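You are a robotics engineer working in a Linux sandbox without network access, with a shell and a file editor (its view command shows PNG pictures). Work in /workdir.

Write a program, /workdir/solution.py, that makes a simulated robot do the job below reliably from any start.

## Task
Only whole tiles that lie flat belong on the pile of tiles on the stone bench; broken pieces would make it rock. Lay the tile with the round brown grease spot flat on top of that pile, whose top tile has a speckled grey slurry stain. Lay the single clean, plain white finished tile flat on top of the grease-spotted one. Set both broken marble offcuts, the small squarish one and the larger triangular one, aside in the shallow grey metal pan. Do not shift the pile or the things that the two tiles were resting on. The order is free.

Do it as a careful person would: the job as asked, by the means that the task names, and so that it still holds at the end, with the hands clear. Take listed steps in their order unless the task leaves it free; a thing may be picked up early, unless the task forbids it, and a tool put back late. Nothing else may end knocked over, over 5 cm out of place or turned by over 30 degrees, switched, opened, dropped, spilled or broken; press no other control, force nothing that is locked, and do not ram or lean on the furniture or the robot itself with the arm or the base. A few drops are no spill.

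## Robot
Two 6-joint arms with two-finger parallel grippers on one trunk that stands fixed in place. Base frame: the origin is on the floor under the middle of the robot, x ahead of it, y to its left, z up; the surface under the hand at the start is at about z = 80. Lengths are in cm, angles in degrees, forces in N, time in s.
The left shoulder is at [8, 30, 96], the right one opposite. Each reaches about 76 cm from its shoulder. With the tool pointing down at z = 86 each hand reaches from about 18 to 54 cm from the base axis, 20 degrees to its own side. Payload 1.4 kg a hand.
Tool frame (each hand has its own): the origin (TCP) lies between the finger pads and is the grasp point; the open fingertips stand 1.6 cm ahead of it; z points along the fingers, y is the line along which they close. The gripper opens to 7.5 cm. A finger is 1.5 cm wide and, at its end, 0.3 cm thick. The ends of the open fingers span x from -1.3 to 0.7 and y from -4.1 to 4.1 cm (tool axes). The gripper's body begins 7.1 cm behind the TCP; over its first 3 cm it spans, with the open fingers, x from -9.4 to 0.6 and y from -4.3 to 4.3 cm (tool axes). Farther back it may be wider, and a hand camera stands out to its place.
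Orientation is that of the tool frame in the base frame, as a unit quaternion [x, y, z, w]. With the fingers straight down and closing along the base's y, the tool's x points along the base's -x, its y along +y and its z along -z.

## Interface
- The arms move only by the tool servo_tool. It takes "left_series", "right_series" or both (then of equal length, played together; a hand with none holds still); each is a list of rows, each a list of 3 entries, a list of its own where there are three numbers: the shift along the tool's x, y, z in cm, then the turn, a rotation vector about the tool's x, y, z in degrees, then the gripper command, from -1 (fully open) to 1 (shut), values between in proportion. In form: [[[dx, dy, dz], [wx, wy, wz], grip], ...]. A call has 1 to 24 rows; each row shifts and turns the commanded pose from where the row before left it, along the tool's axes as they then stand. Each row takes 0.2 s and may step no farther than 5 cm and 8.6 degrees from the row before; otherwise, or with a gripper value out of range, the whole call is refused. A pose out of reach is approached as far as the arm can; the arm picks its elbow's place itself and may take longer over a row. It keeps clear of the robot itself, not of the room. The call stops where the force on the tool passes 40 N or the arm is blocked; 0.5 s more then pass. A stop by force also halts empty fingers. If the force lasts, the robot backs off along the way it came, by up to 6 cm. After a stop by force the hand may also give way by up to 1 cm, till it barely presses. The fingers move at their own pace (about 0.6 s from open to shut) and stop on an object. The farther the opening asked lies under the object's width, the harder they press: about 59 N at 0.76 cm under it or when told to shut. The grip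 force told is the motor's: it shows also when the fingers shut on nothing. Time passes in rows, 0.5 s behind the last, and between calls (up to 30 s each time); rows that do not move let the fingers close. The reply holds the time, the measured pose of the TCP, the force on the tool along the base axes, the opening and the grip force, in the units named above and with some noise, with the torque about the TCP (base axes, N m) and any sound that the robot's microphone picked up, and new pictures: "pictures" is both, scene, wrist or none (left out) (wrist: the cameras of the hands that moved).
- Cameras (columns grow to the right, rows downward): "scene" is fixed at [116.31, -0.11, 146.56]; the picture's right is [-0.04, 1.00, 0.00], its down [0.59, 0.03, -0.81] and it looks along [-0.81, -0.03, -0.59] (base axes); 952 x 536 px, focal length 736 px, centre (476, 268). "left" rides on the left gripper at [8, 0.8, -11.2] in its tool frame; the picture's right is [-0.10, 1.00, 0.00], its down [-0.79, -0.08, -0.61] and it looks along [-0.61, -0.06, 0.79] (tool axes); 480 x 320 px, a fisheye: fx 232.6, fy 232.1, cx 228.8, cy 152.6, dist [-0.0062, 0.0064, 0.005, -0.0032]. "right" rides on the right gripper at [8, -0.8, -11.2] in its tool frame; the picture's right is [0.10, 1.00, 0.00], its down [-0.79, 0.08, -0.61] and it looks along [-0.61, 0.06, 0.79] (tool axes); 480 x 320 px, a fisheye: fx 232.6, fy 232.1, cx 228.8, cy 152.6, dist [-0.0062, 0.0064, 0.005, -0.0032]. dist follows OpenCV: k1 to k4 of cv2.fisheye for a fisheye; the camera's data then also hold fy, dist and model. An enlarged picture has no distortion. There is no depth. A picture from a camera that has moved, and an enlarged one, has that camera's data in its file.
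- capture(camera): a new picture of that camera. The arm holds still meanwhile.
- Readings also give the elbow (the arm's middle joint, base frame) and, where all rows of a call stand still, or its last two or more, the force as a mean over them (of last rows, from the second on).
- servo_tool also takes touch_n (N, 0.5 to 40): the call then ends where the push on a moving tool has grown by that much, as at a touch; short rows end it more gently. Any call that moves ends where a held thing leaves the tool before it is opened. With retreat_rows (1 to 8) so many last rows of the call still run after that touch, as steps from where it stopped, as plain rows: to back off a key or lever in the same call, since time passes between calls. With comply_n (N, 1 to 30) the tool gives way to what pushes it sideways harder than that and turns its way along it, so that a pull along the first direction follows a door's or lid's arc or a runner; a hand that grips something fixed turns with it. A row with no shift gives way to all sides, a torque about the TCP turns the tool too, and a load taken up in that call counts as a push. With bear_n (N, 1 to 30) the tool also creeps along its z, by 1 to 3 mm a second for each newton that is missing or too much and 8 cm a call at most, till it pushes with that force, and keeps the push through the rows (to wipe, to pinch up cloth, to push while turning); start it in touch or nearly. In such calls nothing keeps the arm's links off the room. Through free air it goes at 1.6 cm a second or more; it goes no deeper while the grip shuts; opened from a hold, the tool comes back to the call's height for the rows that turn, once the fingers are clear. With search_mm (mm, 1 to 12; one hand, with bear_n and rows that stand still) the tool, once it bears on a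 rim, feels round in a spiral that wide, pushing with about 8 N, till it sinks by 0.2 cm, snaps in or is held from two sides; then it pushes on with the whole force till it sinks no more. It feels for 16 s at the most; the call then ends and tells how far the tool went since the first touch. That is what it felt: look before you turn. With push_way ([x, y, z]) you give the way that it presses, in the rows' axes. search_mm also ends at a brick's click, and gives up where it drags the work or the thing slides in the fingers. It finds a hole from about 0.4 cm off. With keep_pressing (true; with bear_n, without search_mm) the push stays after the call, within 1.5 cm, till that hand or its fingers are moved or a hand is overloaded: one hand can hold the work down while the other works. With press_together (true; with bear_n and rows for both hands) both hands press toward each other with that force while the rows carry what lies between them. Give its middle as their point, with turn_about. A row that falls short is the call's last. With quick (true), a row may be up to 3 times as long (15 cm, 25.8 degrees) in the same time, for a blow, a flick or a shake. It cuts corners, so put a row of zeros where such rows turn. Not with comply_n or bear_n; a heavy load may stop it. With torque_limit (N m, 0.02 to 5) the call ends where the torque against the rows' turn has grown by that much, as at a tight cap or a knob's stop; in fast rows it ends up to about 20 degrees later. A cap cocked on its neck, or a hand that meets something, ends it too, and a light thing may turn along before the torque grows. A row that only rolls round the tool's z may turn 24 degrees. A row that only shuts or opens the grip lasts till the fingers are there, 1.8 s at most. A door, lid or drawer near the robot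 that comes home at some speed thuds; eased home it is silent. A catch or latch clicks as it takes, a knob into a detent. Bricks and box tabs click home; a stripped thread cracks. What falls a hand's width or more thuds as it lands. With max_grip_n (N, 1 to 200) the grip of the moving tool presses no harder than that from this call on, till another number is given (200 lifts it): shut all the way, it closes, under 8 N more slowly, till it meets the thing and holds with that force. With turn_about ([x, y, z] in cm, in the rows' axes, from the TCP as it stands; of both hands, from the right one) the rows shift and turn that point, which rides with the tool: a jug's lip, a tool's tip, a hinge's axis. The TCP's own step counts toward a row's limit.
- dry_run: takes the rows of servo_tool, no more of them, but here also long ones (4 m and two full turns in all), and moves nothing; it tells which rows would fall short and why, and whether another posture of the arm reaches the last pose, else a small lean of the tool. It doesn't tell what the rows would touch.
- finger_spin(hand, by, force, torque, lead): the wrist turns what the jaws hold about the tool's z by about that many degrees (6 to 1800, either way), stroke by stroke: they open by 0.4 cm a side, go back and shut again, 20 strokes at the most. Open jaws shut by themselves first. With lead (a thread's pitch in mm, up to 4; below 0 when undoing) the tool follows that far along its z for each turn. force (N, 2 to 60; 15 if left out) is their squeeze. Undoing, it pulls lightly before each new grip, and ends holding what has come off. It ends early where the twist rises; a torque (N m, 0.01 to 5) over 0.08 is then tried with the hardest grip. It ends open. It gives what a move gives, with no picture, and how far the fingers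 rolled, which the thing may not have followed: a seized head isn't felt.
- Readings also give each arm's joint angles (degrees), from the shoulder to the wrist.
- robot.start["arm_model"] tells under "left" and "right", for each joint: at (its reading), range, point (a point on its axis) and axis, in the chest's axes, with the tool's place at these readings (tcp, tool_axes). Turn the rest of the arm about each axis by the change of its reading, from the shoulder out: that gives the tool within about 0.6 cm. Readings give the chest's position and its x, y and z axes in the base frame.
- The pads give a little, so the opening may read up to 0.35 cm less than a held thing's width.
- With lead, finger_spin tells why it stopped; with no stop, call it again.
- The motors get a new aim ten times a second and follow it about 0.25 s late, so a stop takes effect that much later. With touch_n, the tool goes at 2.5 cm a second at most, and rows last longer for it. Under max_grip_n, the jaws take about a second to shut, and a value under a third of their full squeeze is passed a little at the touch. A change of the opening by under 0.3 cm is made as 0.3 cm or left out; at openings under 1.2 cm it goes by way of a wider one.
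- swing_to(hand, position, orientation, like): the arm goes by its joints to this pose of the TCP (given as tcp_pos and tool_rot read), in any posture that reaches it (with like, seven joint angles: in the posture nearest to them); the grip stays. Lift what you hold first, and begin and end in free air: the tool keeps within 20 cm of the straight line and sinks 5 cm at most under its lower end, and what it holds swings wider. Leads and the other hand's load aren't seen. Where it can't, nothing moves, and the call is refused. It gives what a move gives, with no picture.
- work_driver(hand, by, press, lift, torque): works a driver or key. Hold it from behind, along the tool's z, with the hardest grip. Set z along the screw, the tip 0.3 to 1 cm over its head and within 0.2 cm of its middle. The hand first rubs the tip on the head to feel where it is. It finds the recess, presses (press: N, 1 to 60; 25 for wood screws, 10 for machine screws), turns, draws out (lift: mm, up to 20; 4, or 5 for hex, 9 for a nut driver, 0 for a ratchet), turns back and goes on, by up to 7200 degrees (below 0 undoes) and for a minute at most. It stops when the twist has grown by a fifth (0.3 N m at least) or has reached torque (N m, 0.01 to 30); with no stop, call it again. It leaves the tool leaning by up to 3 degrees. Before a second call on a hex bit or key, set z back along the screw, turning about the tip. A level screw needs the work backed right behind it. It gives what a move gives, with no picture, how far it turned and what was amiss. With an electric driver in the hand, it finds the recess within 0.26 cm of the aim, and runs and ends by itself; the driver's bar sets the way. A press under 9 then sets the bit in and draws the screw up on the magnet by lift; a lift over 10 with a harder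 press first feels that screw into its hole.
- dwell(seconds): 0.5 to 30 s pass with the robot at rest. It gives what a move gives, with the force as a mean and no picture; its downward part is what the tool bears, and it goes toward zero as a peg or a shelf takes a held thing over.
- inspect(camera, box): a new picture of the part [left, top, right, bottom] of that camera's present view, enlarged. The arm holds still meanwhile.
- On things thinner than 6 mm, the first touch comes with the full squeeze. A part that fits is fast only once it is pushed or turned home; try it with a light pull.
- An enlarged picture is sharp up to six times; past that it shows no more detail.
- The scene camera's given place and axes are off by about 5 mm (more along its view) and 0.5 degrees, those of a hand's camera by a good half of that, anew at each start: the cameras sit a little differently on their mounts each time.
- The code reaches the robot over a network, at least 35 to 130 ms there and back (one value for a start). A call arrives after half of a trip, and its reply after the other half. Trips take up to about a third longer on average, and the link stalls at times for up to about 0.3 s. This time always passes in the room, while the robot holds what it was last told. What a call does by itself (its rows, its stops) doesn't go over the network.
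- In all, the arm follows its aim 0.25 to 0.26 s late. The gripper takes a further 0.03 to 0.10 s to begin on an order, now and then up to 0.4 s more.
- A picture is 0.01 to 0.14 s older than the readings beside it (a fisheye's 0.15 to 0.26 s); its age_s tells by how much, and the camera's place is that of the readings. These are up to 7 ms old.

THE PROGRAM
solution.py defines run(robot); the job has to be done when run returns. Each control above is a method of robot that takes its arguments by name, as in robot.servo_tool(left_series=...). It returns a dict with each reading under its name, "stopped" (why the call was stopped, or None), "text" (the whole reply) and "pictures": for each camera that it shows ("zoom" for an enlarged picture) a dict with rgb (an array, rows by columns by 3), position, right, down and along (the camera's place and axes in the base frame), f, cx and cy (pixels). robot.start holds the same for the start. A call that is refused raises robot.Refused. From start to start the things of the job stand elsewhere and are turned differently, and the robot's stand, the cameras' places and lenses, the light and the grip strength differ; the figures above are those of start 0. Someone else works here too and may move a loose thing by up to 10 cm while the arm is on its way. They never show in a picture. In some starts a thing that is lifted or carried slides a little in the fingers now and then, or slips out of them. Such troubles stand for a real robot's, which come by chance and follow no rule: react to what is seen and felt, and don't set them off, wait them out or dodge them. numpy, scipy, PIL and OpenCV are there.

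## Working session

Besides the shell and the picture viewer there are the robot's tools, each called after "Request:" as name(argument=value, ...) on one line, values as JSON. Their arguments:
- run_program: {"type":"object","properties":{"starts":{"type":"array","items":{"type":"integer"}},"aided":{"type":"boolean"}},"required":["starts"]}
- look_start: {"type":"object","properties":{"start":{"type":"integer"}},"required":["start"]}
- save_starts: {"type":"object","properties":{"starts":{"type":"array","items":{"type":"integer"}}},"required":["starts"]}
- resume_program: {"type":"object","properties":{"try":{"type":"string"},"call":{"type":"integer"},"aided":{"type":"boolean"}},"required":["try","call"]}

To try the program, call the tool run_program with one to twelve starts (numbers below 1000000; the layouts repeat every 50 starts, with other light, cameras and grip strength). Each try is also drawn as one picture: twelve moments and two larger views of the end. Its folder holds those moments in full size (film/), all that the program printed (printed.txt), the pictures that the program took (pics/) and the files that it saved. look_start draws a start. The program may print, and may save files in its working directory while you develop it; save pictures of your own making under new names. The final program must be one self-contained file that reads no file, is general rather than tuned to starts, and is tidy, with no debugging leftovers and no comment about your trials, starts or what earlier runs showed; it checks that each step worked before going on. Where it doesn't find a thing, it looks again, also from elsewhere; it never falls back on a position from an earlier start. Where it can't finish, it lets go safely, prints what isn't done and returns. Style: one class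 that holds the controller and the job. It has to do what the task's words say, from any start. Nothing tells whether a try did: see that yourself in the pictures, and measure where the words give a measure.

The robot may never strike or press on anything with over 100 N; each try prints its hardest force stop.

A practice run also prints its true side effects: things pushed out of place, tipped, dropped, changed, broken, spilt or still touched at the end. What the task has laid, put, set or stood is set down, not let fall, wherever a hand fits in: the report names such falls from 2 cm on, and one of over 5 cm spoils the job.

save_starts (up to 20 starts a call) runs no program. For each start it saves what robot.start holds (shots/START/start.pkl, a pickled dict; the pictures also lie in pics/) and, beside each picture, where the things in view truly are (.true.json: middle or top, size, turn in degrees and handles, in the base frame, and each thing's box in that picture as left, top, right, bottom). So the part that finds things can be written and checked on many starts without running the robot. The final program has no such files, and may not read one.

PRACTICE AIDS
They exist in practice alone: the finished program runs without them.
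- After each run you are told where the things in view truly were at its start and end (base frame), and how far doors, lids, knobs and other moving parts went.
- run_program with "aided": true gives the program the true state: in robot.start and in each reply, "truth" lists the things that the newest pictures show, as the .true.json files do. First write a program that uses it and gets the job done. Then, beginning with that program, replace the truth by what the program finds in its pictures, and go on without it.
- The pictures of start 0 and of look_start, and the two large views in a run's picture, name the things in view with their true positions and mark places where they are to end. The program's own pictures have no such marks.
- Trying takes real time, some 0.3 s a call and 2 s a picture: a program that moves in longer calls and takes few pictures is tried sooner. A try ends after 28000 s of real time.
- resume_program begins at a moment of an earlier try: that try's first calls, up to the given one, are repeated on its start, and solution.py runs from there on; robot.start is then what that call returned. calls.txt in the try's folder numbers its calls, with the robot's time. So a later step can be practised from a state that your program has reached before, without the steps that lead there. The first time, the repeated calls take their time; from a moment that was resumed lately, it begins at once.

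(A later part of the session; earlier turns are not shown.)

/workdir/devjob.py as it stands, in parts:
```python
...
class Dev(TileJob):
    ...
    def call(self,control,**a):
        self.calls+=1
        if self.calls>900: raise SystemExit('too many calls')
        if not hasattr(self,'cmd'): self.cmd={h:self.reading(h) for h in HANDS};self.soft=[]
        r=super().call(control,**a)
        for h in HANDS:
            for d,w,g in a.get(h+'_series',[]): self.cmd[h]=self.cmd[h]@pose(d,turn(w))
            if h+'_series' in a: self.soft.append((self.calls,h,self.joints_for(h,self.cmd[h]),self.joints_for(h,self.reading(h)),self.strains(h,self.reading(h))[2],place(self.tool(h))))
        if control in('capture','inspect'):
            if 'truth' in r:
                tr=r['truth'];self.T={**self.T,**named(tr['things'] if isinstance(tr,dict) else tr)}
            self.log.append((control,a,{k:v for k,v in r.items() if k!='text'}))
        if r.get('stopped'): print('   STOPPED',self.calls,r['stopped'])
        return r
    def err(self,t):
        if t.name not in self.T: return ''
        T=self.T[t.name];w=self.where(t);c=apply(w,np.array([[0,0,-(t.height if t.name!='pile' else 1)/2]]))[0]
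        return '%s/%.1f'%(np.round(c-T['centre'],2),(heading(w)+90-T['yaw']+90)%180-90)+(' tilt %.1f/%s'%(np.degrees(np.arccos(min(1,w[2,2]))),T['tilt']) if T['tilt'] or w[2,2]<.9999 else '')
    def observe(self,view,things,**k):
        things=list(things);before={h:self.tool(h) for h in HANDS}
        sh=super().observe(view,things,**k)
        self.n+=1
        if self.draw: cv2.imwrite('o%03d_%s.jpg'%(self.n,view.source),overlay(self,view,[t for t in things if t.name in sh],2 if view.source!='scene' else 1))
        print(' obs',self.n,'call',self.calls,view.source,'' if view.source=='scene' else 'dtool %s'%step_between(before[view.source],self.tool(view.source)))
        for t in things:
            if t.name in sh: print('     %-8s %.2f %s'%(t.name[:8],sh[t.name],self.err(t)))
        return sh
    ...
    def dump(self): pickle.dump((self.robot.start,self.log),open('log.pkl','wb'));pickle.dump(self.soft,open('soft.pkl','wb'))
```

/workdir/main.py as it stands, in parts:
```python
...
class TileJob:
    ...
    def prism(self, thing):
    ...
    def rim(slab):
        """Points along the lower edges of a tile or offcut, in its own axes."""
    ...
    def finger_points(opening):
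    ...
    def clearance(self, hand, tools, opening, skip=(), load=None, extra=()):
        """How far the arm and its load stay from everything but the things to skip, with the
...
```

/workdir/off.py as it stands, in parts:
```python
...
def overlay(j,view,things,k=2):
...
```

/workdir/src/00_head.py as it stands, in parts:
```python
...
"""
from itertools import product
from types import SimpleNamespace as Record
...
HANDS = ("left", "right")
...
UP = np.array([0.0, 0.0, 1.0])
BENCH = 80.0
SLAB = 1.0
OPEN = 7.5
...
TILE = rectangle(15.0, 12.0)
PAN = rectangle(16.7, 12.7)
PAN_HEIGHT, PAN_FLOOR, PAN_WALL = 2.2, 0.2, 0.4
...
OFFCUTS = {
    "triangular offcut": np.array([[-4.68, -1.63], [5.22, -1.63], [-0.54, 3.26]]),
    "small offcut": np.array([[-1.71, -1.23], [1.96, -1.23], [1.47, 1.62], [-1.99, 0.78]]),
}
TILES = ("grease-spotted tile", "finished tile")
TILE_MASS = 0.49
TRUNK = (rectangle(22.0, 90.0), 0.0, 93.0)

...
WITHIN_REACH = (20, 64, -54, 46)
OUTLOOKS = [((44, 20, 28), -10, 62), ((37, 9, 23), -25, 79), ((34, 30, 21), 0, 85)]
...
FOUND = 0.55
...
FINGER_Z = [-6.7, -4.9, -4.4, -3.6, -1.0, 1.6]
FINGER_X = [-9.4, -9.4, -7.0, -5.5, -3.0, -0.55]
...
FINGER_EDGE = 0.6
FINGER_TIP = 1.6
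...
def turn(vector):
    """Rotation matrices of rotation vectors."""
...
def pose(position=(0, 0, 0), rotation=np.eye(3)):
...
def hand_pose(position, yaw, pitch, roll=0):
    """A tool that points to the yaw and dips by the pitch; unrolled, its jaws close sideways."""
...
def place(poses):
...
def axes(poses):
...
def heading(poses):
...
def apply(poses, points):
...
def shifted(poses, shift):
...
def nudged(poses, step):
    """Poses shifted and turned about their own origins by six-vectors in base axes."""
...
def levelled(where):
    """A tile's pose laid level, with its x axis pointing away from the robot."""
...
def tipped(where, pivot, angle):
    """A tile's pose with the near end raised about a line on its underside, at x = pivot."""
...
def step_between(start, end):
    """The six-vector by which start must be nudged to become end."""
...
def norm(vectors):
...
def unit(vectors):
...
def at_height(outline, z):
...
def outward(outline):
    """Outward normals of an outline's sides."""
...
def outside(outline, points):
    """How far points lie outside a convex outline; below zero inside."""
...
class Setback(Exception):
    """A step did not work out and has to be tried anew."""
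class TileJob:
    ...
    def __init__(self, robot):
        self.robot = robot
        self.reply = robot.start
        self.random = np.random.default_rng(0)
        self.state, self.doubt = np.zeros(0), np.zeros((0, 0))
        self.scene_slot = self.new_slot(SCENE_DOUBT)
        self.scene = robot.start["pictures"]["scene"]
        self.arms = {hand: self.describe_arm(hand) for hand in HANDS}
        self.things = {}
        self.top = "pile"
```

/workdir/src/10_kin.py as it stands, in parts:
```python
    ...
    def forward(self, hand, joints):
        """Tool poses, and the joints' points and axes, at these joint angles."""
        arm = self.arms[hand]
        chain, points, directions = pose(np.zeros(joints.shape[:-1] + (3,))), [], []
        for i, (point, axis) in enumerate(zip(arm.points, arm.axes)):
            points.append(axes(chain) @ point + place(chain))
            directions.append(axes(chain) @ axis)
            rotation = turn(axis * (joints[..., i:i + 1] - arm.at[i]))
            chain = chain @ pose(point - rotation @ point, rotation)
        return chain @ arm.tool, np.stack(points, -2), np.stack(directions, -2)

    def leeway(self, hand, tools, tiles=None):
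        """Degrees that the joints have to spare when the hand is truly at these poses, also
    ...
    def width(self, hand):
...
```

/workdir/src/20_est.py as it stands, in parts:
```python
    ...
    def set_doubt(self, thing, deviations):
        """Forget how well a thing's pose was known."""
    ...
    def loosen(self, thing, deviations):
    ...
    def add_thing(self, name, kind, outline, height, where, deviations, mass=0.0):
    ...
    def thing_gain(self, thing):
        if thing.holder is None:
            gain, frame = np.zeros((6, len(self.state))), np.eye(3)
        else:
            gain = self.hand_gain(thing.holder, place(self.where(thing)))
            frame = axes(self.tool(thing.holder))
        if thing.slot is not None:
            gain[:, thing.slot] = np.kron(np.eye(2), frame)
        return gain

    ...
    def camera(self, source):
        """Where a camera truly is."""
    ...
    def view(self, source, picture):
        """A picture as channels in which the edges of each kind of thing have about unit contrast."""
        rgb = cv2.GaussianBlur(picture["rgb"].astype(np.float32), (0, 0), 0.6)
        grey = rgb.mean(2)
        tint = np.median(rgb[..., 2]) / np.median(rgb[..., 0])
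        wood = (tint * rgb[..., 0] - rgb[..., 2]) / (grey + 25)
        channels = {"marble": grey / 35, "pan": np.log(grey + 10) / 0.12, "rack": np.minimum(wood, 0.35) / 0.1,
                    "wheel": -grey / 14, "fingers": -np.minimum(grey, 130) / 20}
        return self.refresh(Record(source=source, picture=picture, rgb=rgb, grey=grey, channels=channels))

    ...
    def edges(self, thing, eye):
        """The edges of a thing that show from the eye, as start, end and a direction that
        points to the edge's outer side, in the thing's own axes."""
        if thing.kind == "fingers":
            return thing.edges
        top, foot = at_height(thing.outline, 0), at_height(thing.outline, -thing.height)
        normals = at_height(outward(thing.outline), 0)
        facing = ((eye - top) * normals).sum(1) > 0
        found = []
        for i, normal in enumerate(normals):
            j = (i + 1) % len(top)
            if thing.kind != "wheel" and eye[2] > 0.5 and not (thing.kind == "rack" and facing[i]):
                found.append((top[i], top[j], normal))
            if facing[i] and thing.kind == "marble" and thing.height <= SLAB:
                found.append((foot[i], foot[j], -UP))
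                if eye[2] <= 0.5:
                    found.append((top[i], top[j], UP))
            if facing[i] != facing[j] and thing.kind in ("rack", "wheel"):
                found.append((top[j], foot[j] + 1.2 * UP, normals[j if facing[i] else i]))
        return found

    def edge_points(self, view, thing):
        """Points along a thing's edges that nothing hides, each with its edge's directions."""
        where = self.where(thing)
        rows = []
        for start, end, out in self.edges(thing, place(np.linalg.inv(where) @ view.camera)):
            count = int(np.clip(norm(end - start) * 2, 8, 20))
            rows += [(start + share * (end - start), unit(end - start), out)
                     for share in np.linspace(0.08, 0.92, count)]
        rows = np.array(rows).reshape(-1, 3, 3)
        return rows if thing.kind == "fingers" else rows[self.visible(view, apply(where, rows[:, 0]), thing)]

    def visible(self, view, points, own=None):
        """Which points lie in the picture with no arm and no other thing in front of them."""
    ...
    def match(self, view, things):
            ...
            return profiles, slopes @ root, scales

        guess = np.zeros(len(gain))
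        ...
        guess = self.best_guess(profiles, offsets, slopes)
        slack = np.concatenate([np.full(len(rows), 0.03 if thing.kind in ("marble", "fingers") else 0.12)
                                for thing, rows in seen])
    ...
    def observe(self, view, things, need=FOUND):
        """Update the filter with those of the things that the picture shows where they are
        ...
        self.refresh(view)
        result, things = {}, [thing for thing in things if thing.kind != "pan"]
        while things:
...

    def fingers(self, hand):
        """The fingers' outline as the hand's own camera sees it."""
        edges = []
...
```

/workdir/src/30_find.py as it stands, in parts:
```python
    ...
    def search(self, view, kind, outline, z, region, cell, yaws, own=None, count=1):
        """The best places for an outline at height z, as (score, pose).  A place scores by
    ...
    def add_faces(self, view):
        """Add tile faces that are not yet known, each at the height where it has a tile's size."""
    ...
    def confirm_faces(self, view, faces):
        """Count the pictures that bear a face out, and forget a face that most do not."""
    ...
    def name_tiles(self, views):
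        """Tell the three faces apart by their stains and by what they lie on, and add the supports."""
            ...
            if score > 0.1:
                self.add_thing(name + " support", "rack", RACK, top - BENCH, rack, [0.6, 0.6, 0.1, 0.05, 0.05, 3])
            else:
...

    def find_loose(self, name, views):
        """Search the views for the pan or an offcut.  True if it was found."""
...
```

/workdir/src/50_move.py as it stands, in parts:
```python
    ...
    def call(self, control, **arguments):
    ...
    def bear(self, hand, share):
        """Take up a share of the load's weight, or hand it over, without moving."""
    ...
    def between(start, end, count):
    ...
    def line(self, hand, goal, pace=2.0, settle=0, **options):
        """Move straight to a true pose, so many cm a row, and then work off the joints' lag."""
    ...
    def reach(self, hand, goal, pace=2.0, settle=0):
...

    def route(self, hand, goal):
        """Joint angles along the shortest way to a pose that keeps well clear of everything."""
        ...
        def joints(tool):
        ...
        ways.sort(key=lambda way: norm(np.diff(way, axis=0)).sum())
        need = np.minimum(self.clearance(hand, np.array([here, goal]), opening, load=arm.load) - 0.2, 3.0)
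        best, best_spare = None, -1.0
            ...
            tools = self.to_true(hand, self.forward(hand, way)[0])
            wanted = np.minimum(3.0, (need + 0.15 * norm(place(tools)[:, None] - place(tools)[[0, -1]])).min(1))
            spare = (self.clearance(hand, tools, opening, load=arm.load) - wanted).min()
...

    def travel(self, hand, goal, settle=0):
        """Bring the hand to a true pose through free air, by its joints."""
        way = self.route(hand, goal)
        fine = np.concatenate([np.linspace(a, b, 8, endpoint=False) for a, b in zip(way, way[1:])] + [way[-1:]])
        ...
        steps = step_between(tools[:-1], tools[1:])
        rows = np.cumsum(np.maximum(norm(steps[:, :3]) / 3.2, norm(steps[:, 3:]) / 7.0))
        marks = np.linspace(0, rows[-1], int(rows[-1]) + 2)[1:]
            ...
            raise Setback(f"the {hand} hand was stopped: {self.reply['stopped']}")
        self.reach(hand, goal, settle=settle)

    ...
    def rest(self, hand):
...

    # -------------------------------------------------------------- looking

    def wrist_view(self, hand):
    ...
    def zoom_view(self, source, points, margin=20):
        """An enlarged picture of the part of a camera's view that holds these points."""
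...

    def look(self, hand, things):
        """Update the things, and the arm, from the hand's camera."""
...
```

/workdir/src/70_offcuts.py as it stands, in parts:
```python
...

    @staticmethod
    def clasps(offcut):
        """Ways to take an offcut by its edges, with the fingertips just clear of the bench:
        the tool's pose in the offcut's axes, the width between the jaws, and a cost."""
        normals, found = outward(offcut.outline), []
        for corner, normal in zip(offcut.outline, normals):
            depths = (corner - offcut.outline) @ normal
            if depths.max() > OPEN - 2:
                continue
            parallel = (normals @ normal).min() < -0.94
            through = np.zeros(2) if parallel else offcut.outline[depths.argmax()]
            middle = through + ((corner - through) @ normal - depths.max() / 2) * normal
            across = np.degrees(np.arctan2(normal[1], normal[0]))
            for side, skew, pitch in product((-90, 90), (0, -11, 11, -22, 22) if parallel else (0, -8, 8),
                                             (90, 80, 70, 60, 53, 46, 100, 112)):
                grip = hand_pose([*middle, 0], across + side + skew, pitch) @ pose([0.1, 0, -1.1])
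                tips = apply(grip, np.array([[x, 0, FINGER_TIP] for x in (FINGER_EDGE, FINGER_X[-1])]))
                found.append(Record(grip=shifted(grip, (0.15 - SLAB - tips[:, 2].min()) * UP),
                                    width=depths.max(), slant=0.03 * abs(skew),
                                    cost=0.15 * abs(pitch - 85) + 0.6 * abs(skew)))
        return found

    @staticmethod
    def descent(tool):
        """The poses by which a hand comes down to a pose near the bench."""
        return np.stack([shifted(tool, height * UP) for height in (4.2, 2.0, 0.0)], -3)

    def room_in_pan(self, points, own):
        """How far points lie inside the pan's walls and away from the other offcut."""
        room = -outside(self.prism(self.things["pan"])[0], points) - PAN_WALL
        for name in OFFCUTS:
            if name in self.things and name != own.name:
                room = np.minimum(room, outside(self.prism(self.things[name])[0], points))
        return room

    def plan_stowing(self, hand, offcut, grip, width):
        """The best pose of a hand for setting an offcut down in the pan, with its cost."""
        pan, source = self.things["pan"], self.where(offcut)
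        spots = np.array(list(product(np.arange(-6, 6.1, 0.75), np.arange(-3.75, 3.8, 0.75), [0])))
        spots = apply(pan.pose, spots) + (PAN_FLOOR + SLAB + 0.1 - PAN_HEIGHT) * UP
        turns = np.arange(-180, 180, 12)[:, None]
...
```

```bash
cd /workdir; python - <<'EOF'
p='src/20_est.py';s=open(p).read()
s=s[:s.index("\n    def fingers(self, hand):")]
s=s.replace('''        if thing.kind == "fingers":
            return thing.edges
''','')
s=s.replace('''        return rows if thing.kind == "fingers" else rows[self.visible(view, apply(where, rows[:, 0]), thing)]''','''        return rows[self.visible(view, apply(where, rows[:, 0]), thing)]''')
s=s.replace('''0.03 if thing.kind in ("marble", "fingers") else 0.12''','''0.03 if thing.kind == "marble" else 0.12''')
s=s.replace('''        channels = {"marble": grey / 35, "pan": np.log(grey + 10) / 0.12, "rack": np.minimum(wood, 0.35) / 0.1,
                    "wheel": -grey / 14, "fingers": -np.minimum(grey, 130) / 20}''','''        channels = {"marble": grey / 35, "pan": np.log(grey + 10) / 0.12,
                    "rack": np.minimum(wood, 0.35) / 0.1, "wheel": -grey / 14}''')
s=s.replace('''        if thing.slot is not None:
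            gain[:, thing.slot] = np.kron(np.eye(2), frame)''','''        gain[:, thing.slot] = np.kron(np.eye(2), frame)''')
s=s.replace('''result, things = {}, [thing for thing in things if thing.kind != "pan"]''','''result, things = {}, list(things)''')
s+='''
    def take_in(self, view):
        """Observe all that a picture shows: the tiles together, then each other thing by itself."""
        things = [thing for thing in self.things.values() if thing.kind != "pan"]
        tiles = [thing for thing in things if thing.name in ("pile", *TILES) and thing.holder is None]
        shares = self.observe(view, tiles)
        for thing in things:
            if thing.name not in ("pile", *TILES) or thing.holder:
                shares.update(self.observe(view, [thing]))
        return shares
'''
open(p,'w').write(s)

p='src/30_find.py';s=open(p).read()
s=s.replace("rack, [0.6, 0.6, 0.1, 0.05, 0.05, 3])","rack, [1.1, 1.1, 0.1, 0.05, 0.05, 4])")
a=s.index("    def find_loose")
s=s[:a]+'''    def find_pan(self, views):
        """Search the views for the pan.  True if it was found."""
        score, where = max((self.search(view, "pan", PAN, BENCH + PAN_HEIGHT / 2, WITHIN_REACH, 0.25,
                                        range(0, 180, 3))[0] for view in views), key=lambda found: found[0])
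        if score > 0.55:
            self.add_thing("pan", "pan", PAN, PAN_HEIGHT, shifted(where, PAN_HEIGHT / 2 * UP), [0.4] * 6)
        return score > 0.55

    def find_offcut(self, name, views):
        """Search the views for an offcut, lying either way up.  True if it was found."""
        self.things.pop(name, None)
        shapes = [(OFFCUTS[name], 0.0), (OFFCUTS[name][::-1] * [-1, 1], 0.04)]
        for view in views:
            pass
        fits = [(*self.search(view, "marble", outline, BENCH + SLAB, WITHIN_REACH, 0.2, range(0, 360, 6))[0],
                 outline, handicap) for view in views for outline, handicap in shapes[:1]]
        score, where, outline, _ = max(fits, key=lambda fit: fit[0] - fit[3])
        if score > 0.8:
            self.add_thing(name, "marble", outline, SLAB, where, [0.7, 0.7, 0.1, 0.05, 0.05, 5], OFFCUT_MASS)
        return score > 0.8

    def find_tile(self, name, views):
        """Search the views for a tile that has left its place.  True if it was found."""
        tile = self.things.pop(name, None)
        levels = {BENCH} | {round(place(thing.pose)[2], 1) for thing in self.things.values() if thing.height > 3}
        levels.add(place(self.things[self.top].pose)[2])
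        others = [place(self.things[other].pose) for other in ("pile", *TILES) if other in self.things]
        fits = [found for view in views for z in levels for found in self.search(
            view, "marble", TILE, z + SLAB, (24, 84, -50, 56), 0.4, range(0, 180, 4), count=3)]
        fits = [(score, where) for score, where in fits
                if score > 0.6 and all(norm(place(where) - other) > 2.5 for other in others)]
        if fits:
            self.add_thing(name, "marble", TILE, SLAB, max(fits, key=lambda fit: fit[0])[1],
                           [0.8, 0.8, 0.3, 1, 1, 4], TILE_MASS)
        return bool(fits)

    def sweep(self, higher=0):
        """Views of the bench from several places of each empty hand."""
        for hand, side in zip(HANDS, (1, -1)):
            for (x, y, z), yaw, pitch in OUTLOOKS if self.arms[hand].load is None else ():
                outlook = hand_pose([x, y * side, BENCH + z + higher], yaw * side, pitch - 2.5 * higher)
                self.make_room_for(hand)
                if self.clearance(hand, outlook, OPEN) > 1:
                    self.travel(hand, outlook)
                    yield self.wrist_view(hand)

    def survey(self):
        """Find the pile, the two tiles and what they rest on."""
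        views = [self.view("scene", self.scene)]
        self.add_faces(views[0])
        for hand in HANDS:
            self.reach(hand, shifted(self.tool(hand), [-2, 0, 11]), pace=3)
        for hand in HANDS:
            self.rest(hand)
        for face in list(self.things.values()):
            view = self.zoom_view("scene", apply(face.pose, at_height(1.25 * TILE, 0)))
            if view:
                views.append(view)
                self.confirm_faces(view, [face])
        for higher in (0, 6):
            for view in self.sweep(higher):
                views.append(view)
                self.confirm_faces(view, self.things.values())
                if len(self.things) < 3:
                    self.confirm_faces(view, self.add_faces(view))
            if len(self.things) == 3:
                break
        else:
            raise Setback("the pile and the two tiles were not all found")
        self.name_tiles(views)
        views = views[:1] + views[-6:]
        self.find_pan(views)
        for name in OFFCUTS:
            self.find_offcut(name, views)
        self.watch([self.things[name + " support"] for name in TILES])

    def review(self):
        """Look everything over, and search for what is not where it was."""
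        loose = {**dict.fromkeys(OFFCUTS, self.find_offcut), **dict.fromkeys(TILES, self.find_tile)}
        for name in loose.keys() & self.things.keys():
            self.loosen(self.things[name], [0.3, 0.3, 0, 0, 0, 2])
        for higher in (0, 6):
            views, votes = [], dict.fromkeys(loose, 0)
            for view in chain(self.sweep(higher), self.far_view()):
                views.append(view)
                for name, share in self.take_in(view).items():
                    votes[name] = votes.get(name, 0) + (1 if share >= FOUND else -0.6)
            found = [self.find_pan(views)]
            found += [votes[name] > 0 or name in self.stacked[:-1] or find(name, views) for name, find in loose.items()]
            if all(found):
                break

    def far_view(self):
        """The scene camera's view with the empty hands out of the way."""
        for hand in HANDS:
            if self.arms[hand].load is None:
                self.rest(hand)
        yield self.view("scene", self.call("capture", camera="scene")["pictures"]["scene"])
'''
open(p,'w').write(s)

p='src/50_move.py';s=open(p).read()
a=s.index("    def look(self")
s=s[:a]+'''    def look(self, hand):
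        """Update the things, and the arm, from the hand's camera."""
        return self.take_in(self.wrist_view(hand))

    def watch(self, things):
        """Update each of the things from an enlarged scene picture."""
        shares = {}
        for thing in things:
            view = self.zoom_view("scene", apply(self.where(thing), at_height(1.25 * thing.outline, 0)))
            shares.update(self.observe(view, [thing]) if view else {})
        return shares

    def sight(self, hand, thing, hidden=0.0):
        """Look at a thing with the hand's camera and make sure that it is where it was."""
        if self.look(hand).get(thing.name, hidden) < FOUND:
            raise Setback(f"the {thing.name} is not where it was")

    def approach(self, thing, planner):
        """Bring a hand to where it sees a thing closely, until the plan made from there holds."""
        hand = None
        for _ in range(4):
            plan = planner(thing)
            step = step_between(self.tool(plan.hand), plan.path[0])
            if plan.hand == hand and norm(step[:3]) < 3 and norm(step[3:]) < 15:
                self.arms[hand].opening = plan.opening
                return plan
            hand = plan.hand
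            self.make_room_for(hand)
            self.arms[hand].opening = plan.opening
            self.travel(hand, plan.path[0])
            self.sight(hand, thing)
        return plan
'''
s=s.replace('''    # -------------------------------------------------------------- looking
''','''    def make_room_for(self, hand):
        other = HANDS[1 - HANDS.index(hand)]
        if self.arms[other].load is None:
            self.rest(other)

    # -------------------------------------------------------------- looking
''')
s=s.replace('''def route(self, hand, goal):''','''def route(self, hand, goal, room):''').replace("load=arm.load) - 0.2, 3.0)","load=arm.load) - 0.2, room)").replace("wanted = np.minimum(3.0,","wanted = np.minimum(room,")
s=s.replace("def travel(self, hand, goal, settle=0):","def travel(self, hand, goal, room=3.0, pace=3.2):").replace("way = self.route(hand, goal)","way = self.route(hand, goal, room)")
s=s.replace("rows = np.cumsum(np.maximum(norm(steps[:, :3]) / 3.2, norm(steps[:, 3:]) / 7.0))","rows = np.cumsum(np.maximum(norm(steps[:, :3]), norm(steps[:, 3:]) / 2.2)) / pace").replace("self.reach(hand, goal, settle=settle)","self.reach(hand, goal)")
open(p,'w').write(s)

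p='src/00_head.py';s=open(p).read()
s=s.replace("from itertools import product","from itertools import chain, product").replace("TILE_MASS = 0.49","TILE_MASS, OFFCUT_MASS = 0.49, 0.05")
s=s.replace('''        self.top = "pile"
''','''        self.stacked = []

    @property
    def top(self):
        """The name of the pile's uppermost tile that lies flush."""
        return ("pile", *self.stacked)[-1]
''')
open(p,'w').write(s)
p='src/10_kin.py';s=open(p).read()
s=s.replace("chain, points, directions","moved, points, directions").replace("axes(chain)","axes(moved)").replace("place(chain)","place(moved)").replace("chain = chain @","moved = moved @").replace("return chain @","return moved @")
open(p,'w').write(s)
EOF
cat > src/60_tiles.py <<'EOF'

    # -------------------------------------------------------------- holding

    def take_hold(self, hand, thing, where, deviations):
        thing.origin, thing.holder, thing.pose = thing.pose, hand, np.linalg.inv(self.tool(hand)) @ where
        self.arms[hand].load, self.arms[hand].borne = thing, 0.0
        self.set_doubt(thing, deviations)

    def let_go(self, thing, z):
        """Note that a thing now lies flat with its top at height z."""
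        where = self.where(thing)
        self.arms[thing.holder].load, thing.holder = None, None
        thing.pose = pose([*place(where)[:2], z], turn(heading(where) * UP))
        self.set_doubt(thing, [0.4, 0.4, 0.1, 0.05, 0.05, 3])

    def check_hold(self, thing):
        """Make sure that a thing is still between the fingers, and see where it has slid to."""
        hand = thing.holder
        for deviations in ([0.3, 0.1, 0.3, 1.5, 2, 1.5], [1.2, 0.2, 1.2, 4, 12, 4]):
            self.loosen(thing, deviations)
            shares = [self.look(hand), self.watch([thing]) if thing.name in TILES else {}]
            if self.width(hand) < 0.4:
                raise Setback(f"the {thing.name} slipped out of the fingers")
            if all(share.get(thing.name, 1) >= FOUND for share in shares):
                break

    # -------------------------------------------------------------- the tiles

    @staticmethod
    def finger_face():
        z, x = np.meshgrid(np.arange(FINGER_TIP, -6.7, -0.3), np.arange(FINGER_EDGE, -9.5, -0.285))
        return np.c_[x.ravel(), 0 * x.ravel(), z.ravel()][(x >= np.interp(z, FINGER_Z, FINGER_X)).ravel()]

    def overhang(self, grips):
        """How far a tile must overhang the pile for the lower finger to stay clear of it."""
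        points = apply(grips, self.finger_face())
        return np.where(np.abs(points[..., 1]) < 6.6, points[..., 0], -9).max(-1) + 7.5 + 0.7

    def pinches(self, tile, support):
        """Ways to pinch a tile by its faces clear of its support: the tool's pose in the tile's
        axes, the overhang that the lower finger needs on the pile, and a cost."""
        frame, face = levelled(tile.pose), self.finger_face()
        beneath = apply(np.linalg.inv(frame) @ support.pose, at_height(support.outline, 0))[:, :2]
        spots = np.array(list(product(np.arange(-8, -4, 0.2), np.arange(-6.6, 6.7, 0.2), [-SLAB / 2])))
        found = []
        for roll, yaw in product((-90, 90), range(-60, 61, 10)):
            grips = hand_pose(spots, yaw, 0, roll)
            points = apply(grips, face)[..., :2]
            under = outside(TILE, points) < 0
            count = under.sum(1)
            middle = (points * under[..., None]).sum(1) / np.maximum(count, 1)[:, None]
            spread = (points - middle[:, None]) * under[..., None]
            spread = np.swapaxes(spread, 1, 2) @ spread / np.maximum(count, 1)[:, None, None]
            sag = norm(np.linalg.solve(spread + 1e-3 * np.eye(2), middle[..., None])[..., 0])
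            gap, overhang = outside(beneath, points).min(1), self.overhang(grips)
            cost = sag + 40 * np.maximum(0.9 - gap, 0) + 8 * np.maximum(overhang - 3.5, 0)
            usable = (count > 25) & (gap > 0.5) & (overhang < 5.2) & ~(under & (face[:, 2] < -4)).any(1)
            found += [Record(grip=grips[i], overhang=overhang[i], cost=cost[i], pivot=min(7.5, beneath[:, 0].max()))
                      for i in np.flatnonzero(usable)[np.argsort(cost[usable])][:40:4]]
        return found

    def laid_pose(self, overhang, tip=0):
        """Where the tile is to be when it is let go over the pile."""
        return tipped(levelled(self.things[self.top].pose) @ pose([-overhang, 0, SLAB]), 7.5, tip)

    @staticmethod
    def pinch_path(grip):
        """The poses from which a hand looks at a tile and slides on to it."""
        ahead = unit(grip[:3, 2] * [1, 1, 0])
        before = nudged(grip, np.r_[-4.5 * ahead, 4 * np.cross(UP, ahead)])
        return np.array([shifted(before, 8 * UP), before, grip])

    @staticmethod
    def carry_path(start, end):
        height = max(place(start)[2], place(end)[2]) + 3.5
        return np.array([start, *(shifted(tool, (height - place(tool)[2]) * UP) for tool in (start, end)), end])

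    def along(self, corners):
        return np.concatenate([corners[:1], *(self.between(a, b, 6) for a, b in zip(corners, corners[1:]))])

    def tip_costs(self, hand, paths, tiles):
        """The cost of each tilt of a tile, by how near to their stops it brings the joints."""
        spare = np.minimum(self.leeway(hand, paths[..., 1, :, :]), self.leeway(hand, paths[..., 2, :, :], tiles) + 2)
        return 2.5 * TIPS + 3 * np.maximum(6 - spare, 0) + 1000 * (spare < 1.5)

    def plan_tile(self, tile):
        """The cheapest pinch with which one arm can take the tile to the pile.  Where the wrist
        cannot hold the tool level, the tile is tipped as it is taken or laid."""
        frame, plans = levelled(tile.pose), []
        options = self.pinches(tile, self.things[tile.name + " support"])
        takes = np.array([[tipped(frame, option.pivot, tip) for tip in TIPS] for option in options])
        lays = np.array([[self.laid_pose(option.overhang, tip) for tip in TIPS] for option in options])
        paths = [np.array([[self.pinch_path(where @ option.grip) for where in row]
                           for option, row in zip(options, wheres)]) for wheres in (takes, lays)]
        for hand in HANDS if options else ():
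            costs = [self.tip_costs(hand, *ends) for ends in zip(paths, (takes, lays))]
            for option, take, lay, take_cost, lay_cost in zip(options, *paths, *costs):
                for tip, path, cost in zip(TIPS, take, take_cost):
                    detour = norm(step_between(self.tool(hand), path[0])[3:]) > 15
                    plans.append(Record(hand=hand, grip=option.grip, pivot=option.pivot, tip=tip, path=path,
                                        lay=lay[lay_cost.argmin()], opening=min(OPEN, 3.2 + 0.45 * tip),
                                        cost=option.cost + cost + lay_cost.min() + 6 * detour))
        for plan in sorted(plans, key=lambda plan: plan.cost)[:200]:
            load = Record(outline=TILE, pose=np.linalg.inv(plan.grip))
            carry = self.along(self.carry_path(plan.path[2], plan.lay[2]))
            stages = [(self.along(plan.path), plan.opening, None), (carry, SLAB, None),
                      (carry[4:-4], SLAB, load), (self.along(plan.lay[1:]), 4.0, None)]
            if plan.cost < 1000 and all(
                    self.leeway(plan.hand, path).min() > 0
                    and self.clearance(plan.hand, path, opening, [tile.name], held).min() > 0.4
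                    for path, opening, held in stages):
                return plan
        raise Setback(f"no way to pinch the {tile.name}")

    def take_tile(self, tile):
        plan = self.approach(tile, self.plan_tile)
        hand = plan.hand
        for stage, pace in ((1, 2.0), (2, 0.8)):
            path = self.pinch_path(tipped(levelled(tile.pose), plan.pivot, plan.tip) @ plan.grip)
            self.reach(hand, path[stage], pace, settle=3)
            self.sight(hand, tile, hidden=1.0)
        self.grip(hand, 0.0, steps=6)
        if not 0.5 < self.width(hand) < 1.4:
            raise Setback(f"the fingers did not close on the {tile.name}")
        self.take_hold(hand, tile, tipped(levelled(tile.pose), plan.pivot, plan.tip), [0.3, 0.2, 0.3, 3, 2, 3])
        self.bear(hand, 1.0)

    def plan_laying(self, tile):
        """Where to let the tile go, as it now sits in the fingers, and by how much it is tipped."""
        grip = np.linalg.inv(tile.pose)
        wheres = np.array([self.laid_pose(self.overhang(grip), tip) for tip in TIPS])
        best = self.tip_costs(tile.holder, np.array([self.pinch_path(where @ grip) for where in wheres]), wheres).argmin()
        return wheres[best] @ grip, TIPS[best]

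    def lay_tile(self, tile):
        hand = tile.holder
        self.reach(hand, self.carry_path(self.tool(hand), self.plan_laying(tile)[0])[1], pace=1.2, settle=1)
        self.check_hold(tile)
        goal = self.plan_laying(tile)[0]
        self.reach(hand, shifted(goal, max(3.5, place(self.tool(hand))[2] - place(goal)[2]) * UP), pace=1.2, settle=1)
        for height in (1.3, 0.0):
            self.check_hold(tile)
            goal, tip = self.plan_laying(tile)
            self.reach(hand, shifted(goal, height * UP), pace=0.8, settle=3)
        self.release_tile(tile, place(self.laid_pose(0))[2], tip)

    def release_tile(self, tile, z, tip):
        hand, here = tile.holder, self.tool(tile.holder)
        self.bear(hand, 0.0)
        self.let_go(tile, z)
        for opening in np.geomspace(1.6, min(OPEN, 4.5 + 0.5 * tip), 4):
            self.grip(hand, opening)
            self.reach(hand, here)
        for tool in self.pinch_path(here)[1::-1]:
            self.reach(hand, tool, pace=1.2, settle=1)

    def misfit(self, tile):
        """A tile's pose in the axes of the place where it would lie flush on the pile."""
        return np.linalg.inv(self.laid_pose(0)) @ levelled(tile.pose)

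    def on_pile(self, tile):
        return tile.holder is None and (np.abs(place(self.misfit(tile))) < [7.0, 5.5, 0.7]).all()

    def plan_push(self, tile):
        """A hand and its way for pushing the side of the tile that juts out most, with the
        sloping edges of both open fingers."""
        normals, plans = outward(TILE), []
        side = (apply(self.misfit(tile), at_height(TILE, 0))[:, :2] @ normals.T).max(0) - (TILE * normals).sum(1)
        normal = normals[side.argmax()]
        edge = pose([*(normal * TILE[0]), 0], turn(np.degrees(np.arctan2(-normal[1], -normal[0])) * UP))
        start = levelled(tile.pose) @ edge
        end = self.laid_pose(0) @ edge @ pose([-0.35, 0, 0])
        end = end @ pose([0, place(np.linalg.inv(end) @ start)[1], 0])
        for hand, pitch in product(HANDS, (52, 48, 56, 60, 44, 66)):
            contact = np.array([np.interp(0.7, FINGER_Z, FINGER_X), 0, 0.7])
            grip = hand_pose([0, 0, 0], 0, pitch) @ pose(-contact)
            before = start @ pose([-2.0, 0, 0]) @ grip
            path = np.array([shifted(before, 5 * UP), before, end @ grip])
            spare = self.leeway(hand, self.along(path)).min()
            if spare > 0 and self.clearance(hand, self.along(path)[:7], OPEN).min() > 0.5:
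                near = norm(place(self.tool(hand)) - place(path[0])) < 4
                plans.append(Record(hand=hand, path=path, opening=OPEN, cost=abs(pitch - 52) - min(spare, 12) - 3 * near))
        if not plans:
            raise Setback(f"no way to push the {tile.name} into line")
        return min(plans, key=lambda plan: plan.cost)

    def push_tile(self, tile):
        plan = self.approach(tile, self.plan_push)
        self.reach(plan.hand, plan.path[1], settle=2)
        self.look(plan.hand)
        plan = self.plan_push(tile)
        self.reach(plan.hand, plan.path[2], pace=0.5, settle=2)
        for tool in plan.path[1::-1]:
            self.reach(plan.hand, tool)
        push = place(plan.path[2]) - place(plan.path[1])
        tile.pose = pose(place(tile.pose) + push * max(0, 1 - 2.0 / norm(push)), axes(self.laid_pose(0)))
        self.set_doubt(tile, [0.6, 0.6, 0.1, 0.05, 0.05, 3])
        self.sight(plan.hand, tile)

    def stack_tile(self, tile):
        if tile.holder is None and not self.on_pile(tile):
            self.take_tile(tile)
        if tile.holder:
            self.lay_tile(tile)
        for _ in range(4):
            self.watch([tile])
            if not self.on_pile(tile):
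                raise Setback(f"the {tile.name} is not on the pile")
            if norm(place(self.misfit(tile))[:2]) < 0.9 and abs(heading(self.misfit(tile))) < 4:
                self.stacked.append(tile.name)
                return
            self.push_tile(tile)
        raise Setback(f"the {tile.name} is not in line with the pile")
EOF
python - <<'EOF'
p='/workdir/src/00_head.py';s=open(p).read()
s=s.replace("TRUNK = (","TIPS = np.arange(0, 15.1, 2.5)\nTRUNK = (");open(p,'w').write(s)
p='/workdir/src/70_offcuts.py';s=open(p).read()
s=s[:s.index("    @staticmethod\n    def descent")]+'''    @staticmethod
    def descent(tools):
        """The poses by which a hand comes down to one near the bench: from where it looks,
        from where it carries, and lower."""
        path = [shifted(tools, height * UP) for height in (4.0, 2.0, 0.0)]
        return np.stack([path[0] @ pose([0, 0, -5.5]), *path], -3)

    def room_in_pan(self, points, offcut):
        """How far points lie inside the pan's walls and away from the other offcut."""
        room = -outside(self.prism(self.things["pan"])[0], points) - PAN_WALL
        for name in (OFFCUTS.keys() & self.things.keys()) - {offcut.name}:
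            room = np.minimum(room, outside(self.prism(self.things[name])[0], points))
        return room

    def in_pan(self, offcut):
        corners = self.prism(offcut)[0]
        return offcut.holder is None and outside(self.prism(self.things["pan"])[0], corners).max() < 0.5

    def plan_stowing(self, hand, offcut, grip, width):
        """The best pose of a hand for setting an offcut down in the pan, with its cost."""
        source, opening = self.where(offcut), width + 1.4
        spots = np.array(list(product(np.arange(-6, 6.1, 0.75), np.arange(-3.75, 3.8, 0.75), [0])))
        spots = apply(self.things["pan"].pose, spots) + (PAN_FLOOR + SLAB + 0.1 - PAN_HEIGHT) * UP
        turns = np.arange(-180, 180, 12)[:, None]
        wheres = pose(spots, turn((heading(source) + turns[..., None]) * UP))
        fingers = apply(grip, self.finger_points(opening))
        shape = np.concatenate([self.rim(offcut), fingers[fingers[:, 2] < PAN_HEIGHT - SLAB]])
        room = self.room_in_pan(apply(wheres, shape), offcut).min(-1)
        costs = 12 * np.maximum(2.2 - room, 0) + 0.03 * np.abs(turns) + 0.6 * norm(spots - place(source))
        tools, costs = wheres[room > 0.7] @ grip, costs[room > 0.7]
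        spare = self.leeway(hand, self.descent(tools)[:, 1::2]).min(-1) if len(tools) else costs
        costs = costs + 1.5 * np.maximum(10 - spare, 0)
        order = np.flatnonzero(spare > 2)[np.argsort(costs[spare > 2])][:400]
        for first in range(0, len(order), 40):
            chosen = order[first:first + 40]
            gaps = self.clearance(hand, self.descent(tools[chosen])[:, 1:], opening, [offcut.name]).min(-1)
            if gaps.max() > 0.6:
                best = chosen[np.argmin(costs[chosen] + 12 * np.maximum(1.5 - gaps, 0) + 1000 * (gaps <= 0.6))]
                return Record(tool=tools[best], cost=costs[best])
        return None

    def plan_offcut(self, offcut):
        """The cheapest clasp with which one arm can take the offcut to the pan."""
        options, plans = self.clasps(offcut), []
        paths = self.descent(offcut.pose @ np.array([option.grip for option in options]))
        for hand in HANDS:
            detours = norm(step_between(self.tool(hand), paths[:, 0])[:, 3:]) > 15
            spares = self.leeway(hand, paths).min(-1)
            for i, play in product(np.flatnonzero(spares > 2), (2.6, 1.6)):
                opening = min(OPEN, options[i].width + options[i].slant + play)
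                gap = self.clearance(hand, paths[i], opening, [offcut.name]).min()
                cost = (options[i].cost + 1.5 * max(10 - spares[i], 0) + 12 * max(1.5 - gap, 0)
                        + 5 * (2.6 - play) + 5 * detours[i])
                if gap > 0.3:
                    plans.append(Record(hand=hand, grip=options[i].grip, width=options[i].width,
                                        opening=opening, path=paths[i], cost=cost))
        complete = []
        for plan in sorted(plans, key=lambda plan: plan.cost)[:80]:
            stowing = self.plan_stowing(plan.hand, offcut, plan.grip, plan.width)
            if stowing:
                plan.cost += stowing.cost
                complete.append(plan)
            if len(complete) == 6:
                break
        if not complete:
            raise Setback(f"no way to take the {offcut.name} to the pan")
        return min(complete, key=lambda plan: plan.cost)

    def take_offcut(self, offcut):
        plan = self.approach(offcut, self.plan_offcut)
        hand = plan.hand
        for stage, pace in ((1, 2.0), (2, 1.0), (3, 0.7)):
            self.reach(hand, self.descent(offcut.pose @ plan.grip)[stage], pace, settle=stage)
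            self.sight(hand, offcut, hidden=1.0)
        self.reach(hand, offcut.pose @ plan.grip, pace=0.5, settle=1)
        self.grip(hand, 0.0, steps=4)
        if not -1.0 < self.width(hand) - plan.width < 0.8:
            raise Setback(f"the fingers did not close on the {offcut.name}")
        self.take_hold(hand, offcut, offcut.pose, [0.2, 0.4, 0.2, 1, 1, 4])
        self.arms[hand].borne = 1.0

    def stowing_pose(self, offcut):
        hand = offcut.holder
        stowing = self.plan_stowing(hand, offcut, np.linalg.inv(offcut.pose), self.width(hand))
        if stowing is None:
            raise Setback(f"no way to set the {offcut.name} down in the pan")
        return stowing.tool

    def set_offcut_down(self, offcut, tool):
        hand, path = offcut.holder, self.descent(tool)
        self.travel(hand, path[1], room=1.2, pace=2.0)
        self.reach(hand, path[2], pace=1.0, settle=1)
        self.reach(hand, path[3], pace=0.7, settle=2)
        self.let_go(offcut, place(tool @ offcut.pose)[2] - 0.1)
        self.grip(hand, min(OPEN, self.width(hand) + 1.4), steps=2)
        for tool in path[1::-1]:
            self.reach(hand, tool, pace=1.2)
        return hand

    def stow_offcut(self, offcut):
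        if offcut.holder is None:
            self.take_offcut(offcut)
        hand = offcut.holder
        self.reach(hand, shifted(self.tool(hand), (BENCH + SLAB + 4.0 - place(self.where(offcut))[2]) * UP), pace=1.0)
        self.check_hold(offcut)
        self.travel(hand, self.descent(self.stowing_pose(offcut))[1], room=1.2, pace=2.0)
        self.check_hold(offcut)
        if not (self.find_pan([self.wrist_view(hand)]) or self.find_pan([*self.sweep(), *self.far_view()])):
            raise Setback("the pan is not where it was")
        self.make_room_for(hand)
        self.set_offcut_down(offcut, self.stowing_pose(offcut))
        self.sight(hand, offcut)
        if not self.in_pan(offcut):
            raise Setback(f"the {offcut.name} is not in the pan")
'''
open(p,'w').write(s)
EOF
cat > src/80_job.py <<'EOF'

    # -------------------------------------------------------------- the job

    def is_done(self, name):
        if name in TILES:
            return name in self.stacked
        return {name, "pan"} <= self.things.keys() and self.in_pan(self.things[name])

    def back_off(self, hand):
        """Open an empty hand and draw it back along its fingers."""
        tool = self.tool(hand)
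        if self.clearance(hand, tool, OPEN) < 2:
            self.grip(hand, min(OPEN, self.width(hand) + 2))
            self.line(hand, shifted(tool, 6 * unit(0.2 * UP - tool[:3, 2])), pace=1.0)

    def put_back(self, thing):
        """Set a thing down where it was taken from."""
        if thing.name in OFFCUTS:
            self.set_offcut_down(thing, thing.origin @ np.linalg.inv(thing.pose))
            return
        hand = thing.holder
        for tool in self.carry_path(self.tool(hand), levelled(thing.origin) @ np.linalg.inv(thing.pose))[1:]:
            self.line(hand, tool, pace=1.0, settle=2)
        self.release_tile(thing, place(thing.origin)[2], 0)

    def recover(self, last):
        """After a setback: note what has slipped, free the hands and look everything over."""
        self.call("dwell", seconds=0.5)
        for hand, arm in self.arms.items():
            if arm.load and self.width(hand) < 0.4:
                self.let_go(arm.load, place(arm.load.origin)[2])
            if arm.load and last:
                self.put_back(arm.load)
        if not any(arm.load for arm in self.arms.values()):
            for hand in HANDS:
                self.back_off(hand)
            self.review()

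    def attempt(self, name, tries=3):
        """Bring one thing to its place, starting anew after each setback."""
        for count in range(tries):
            try:
                if count:
                    self.recover(False)
                if self.is_done(name):
                    return
                if not {name, "pan" if name in OFFCUTS else "pile"} <= self.things.keys():
                    raise Setback(f"the {name} or its place was not found")
                (self.stow_offcut if name in OFFCUTS else self.stack_tile)(self.things[name])
                return
            except Setback as setback:
                print("Setback:", setback)
        self.recover(True)

    def left_to_do(self):
        return [name for name in (*OFFCUTS, *TILES) if not self.is_done(name)]

    def work(self):
        self.survey()
        for _ in range(3):
            for name in self.left_to_do():
                if name != TILES[1] or self.is_done(TILES[0]):
                    self.attempt(name)
            self.review()
            if not self.left_to_do():
                break
        print("Not done:", self.left_to_do())
EOF
./build.sh
python - <<'EOF'
p='/workdir/devjob.py';s=open(p).read()
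s=s.replace("        if t.name not in self.T: return ''\n        T=self.T[t.name]","        n={'rack':'rack','wheel':'wheel'}.get(t.kind,t.name)\n        if n not in self.T: return ''\n        T=self.T[n]")
s=s.replace("(heading(w)+90-T['yaw']+90)%180-90)","(heading(w)+(0 if t.name in OFFCUTS else 90)-T['yaw']+90)%180-90)")
s=s.replace("self.calls>900","self.calls>1500")
s=s.replace("        if self.draw: cv2.imwrite('o%03d_%s.jpg'%(self.n,view.source),overlay(self,view,[t for t in things if t.name in sh],2 if view.source!='scene' else 1))\n","        if not sh: return sh\n        if self.draw: cv2.imwrite('o%04d_%s.jpg'%(self.calls,view.source),overlay(self,view,[t for t in self.things.values() if t.kind!='pan'],2 if view.source!='scene' else 1))\n")
s=s.replace("""        print(' obs',self.n,'call',self.calls,view.source,'' if view.source=='scene' else 'dtool %s'%step_between(before[view.source],self.tool(view.source)))
        for t in things:
            if t.name in sh: print('     %-8s %.2f %s'%(t.name[:8],sh[t.name],self.err(t)))""","""        print(' obs',self.calls,view.source[0],'' if view.source=='scene' else 'd%.1f'%norm(step_between(before[view.source],self.tool(view.source))[:3]),' | '.join('%s %.2f %s'%(t.name[:4] if t.kind=='marble' else t.kind,sh[t.name],self.err(t)) for t in things if t.name in sh))""")
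s+='''
    def find_pan(self,views):
        r=super().find_pan(views);print('FIND pan',self.calls,len(views),r,r and self.err(self.things['pan']));return r
    def find_offcut(self,name,views):
        r=super().find_offcut(name,views);print('FIND',name,self.calls,len(views),r,r and self.err(self.things[name]));return r
    def find_tile(self,name,views):
        r=super().find_tile(name,views);print('FIND',name,self.calls,len(views),r,r and self.err(self.things[name]));return r
for _n in 'take_tile lay_tile release_tile push_tile take_offcut set_offcut_down review put_back attempt'.split():
    def _w(self,*a,_n=_n,**k):
        print('##',_n,self.calls,'t=%.0f'%self.reply['t'],[getattr(x,'name',x) for x in a if not isinstance(x,np.ndarray)]);return getattr(TileJob,_n)(self,*a,**k)
    setattr(Dev,_n,_w)
def devrun(robot,draw=True):
    sys.stdout=open('dev.txt','w',buffering=1)
    j=Dev(robot);j.draw=draw;t0=time.process_time()
    try: j.work()
    except (Exception,SystemExit): traceback.print_exc(file=sys.stdout)
    print('END calls',j.calls,'t=%.0f'%j.reply['t'],'cpu %.0f'%(time.process_time()-t0))
    j.dump();sys.stdout.close();sys.stdout=sys.__stdout__
    print(''.join(l for l in open('dev.txt') if l.startswith(('Setback','Not done','END','Traceback','   STOP')))[-1200:])
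'''
open(p,'w').write(s)
EOF
cat > solution.py <<'EOF'
import sys;sys.path.insert(0,'/workdir')
from devjob import *
def run(robot): devrun(robot)
EOF
python -c "import solution"
```

```text
(no output)
```

Request:
run_program(starts=[0,2], aided=true)

```text
start 0: the program ran to its end; ended at 528 s after 445 calls; force stops 0; side effects: none; picture: runs/009_start0/film.png
truly, at the start (base frame, cm): grease-spotted tile middle [58.5, -15.2, 87.5], turned 90.0 degrees; slurry-stained tile middle [59.0, 5.0, 90.5], turned 90.0 degrees; finished tile middle [56.4, 27.5, 93.0], turned 90.0 degrees; marble offcut middle [47.3, 15.8, 80.5], turned 153.0 degrees; settling pan middle [42.0, -9.0, 81.1], turned 180.0 degrees; marble offcut middle [49.1, -35.7, 80.5], turned 98.0 degrees; drying rack middle [59.0, -20.0, 83.5], turned 90.0 degrees; spare polishing wheel middle [56.5, 27.9, 86.2], turned 90.0 degrees; batch card middle [68.0, -53.0, 80.1], turned -90.0 degrees; raw tile middle [59.0, 5.0, 88.5], turned 90.0 degrees; raw tile middle [59.0, 5.0, 89.5], turned 90.0 degrees; raw tile middle [59.0, 5.0, 87.5], turned 90.0 degrees; raw tile middle [59.0, 5.0, 84.5], turned 90.0 degrees; raw tile middle [59.0, 5.0, 83.5], turned 90.0 degrees; raw tile middle [59.0, 5.0, 82.5], turned 90.0 degrees; raw tile middle [59.0, 5.0, 81.5], turned 90.0 degrees
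truly, at the end (base frame, cm): grease-spotted tile middle [58.8, 5.5, 91.4], turned 90.0 degrees; slurry-stained tile middle [59.3, 4.9, 90.4], turned 89.0 degrees; finished tile middle [58.3, 5.3, 92.4], turned 90.0 degrees; marble offcut middle [38.7, -5.6, 80.9], turned 175.0 degrees; settling pan middle [42.0, -9.0, 81.1], turned -180.0 degrees; marble offcut middle [41.6, -9.6, 80.9], turned 98.0 degrees; spare polishing wheel middle [56.5, 27.9, 86.3], turned 90.0 degrees; drying rack middle [60.8, -20.2, 83.5], turned 84.0 degrees; batch card middle [68.0, -53.0, 80.1], turned -90.0 degrees
truly, parts that move: bench scale tare button slides from 0 (shut) to 2 (open) mm: -0 at the start, -0 to -0 on the way, -0 at the end
Setback: the triangular offcut is not where it was
Setback: the small offcut is not where it was
Setback: the small offcut is not where it was
Setback: the grease-spotted tile is not where it was
Setback: no way to pinch the grease-spotted tile
Not done: []
END calls 445 t=528 cpu 113

start 2: the program ran to its end; ended at 652 s after 497 calls; force stops 0; side effects: none; picture: runs/009_start2/film.png
truly, at the start (base frame, cm): grease-spotted tile middle [58.5, -15.2, 87.5], turned 90.0 degrees; slurry-stained tile middle [59.0, 5.0, 90.5], turned 90.0 degrees; finished tile middle [56.4, 27.5, 93.0], turned 90.0 degrees; marble offcut middle [44.8, 13.4, 80.5], turned -140.0 degrees; settling pan middle [42.0, -9.0, 81.1], turned 180.0 degrees; marble offcut middle [40.4, -32.7, 80.5], turned -31.0 degrees; spare polishing wheel middle [56.5, 27.9, 86.2], turned 90.0 degrees; drying rack middle [59.0, -20.0, 83.5], turned 90.0 degrees; raw tile middle [59.0, 5.0, 89.5], turned 90.0 degrees; raw tile middle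 [59.0, 5.0, 88.5], turned 90.0 degrees; raw tile middle [59.0, 5.0, 87.5], turned 90.0 degrees; raw tile middle [59.0, 5.0, 84.5], turned 90.0 degrees; raw tile middle [59.0, 5.0, 83.5], turned 90.0 degrees; raw tile middle [59.0, 5.0, 82.5], turned 90.0 degrees; raw tile middle [59.0, 5.0, 81.5], turned 90.0 degrees; raw tile middle [60.5, 5.0, 86.5], turned 90.0 degrees
truly, at the end (base frame, cm): grease-spotted tile middle [58.9, 5.0, 91.4], turned 90.0 degrees; slurry-stained tile middle [59.1, 5.0, 90.4], turned 90.0 degrees; finished tile middle [58.6, 4.9, 92.4], turned 89.0 degrees; marble offcut middle [44.2, -5.5, 80.9], turned -136.0 degrees; settling pan middle [42.0, -9.0, 81.1], turned -180.0 degrees; marble offcut middle [41.7, -8.7, 80.9], turned -79.0 degrees; spare polishing wheel middle [56.5, 27.9, 86.3], turned 90.0 degrees; drying rack middle [60.7, -20.5, 83.5], turned 85.0 degrees; batch card middle [68.0, -53.0, 80.1], turned -90.0 degrees
Setback: the grease-spotted tile is not where it was
Setback: the grease-spotted tile is not where it was
Setback: no way to pinch the grease-spotted tile
Setback: no way to pinch the grease-spotted tile
Setback: no way to pinch the grease-spotted tile
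Setback: no way to pinch the grease-spotted tile
Not done: []
END calls 497 t=652 cpu 185
```

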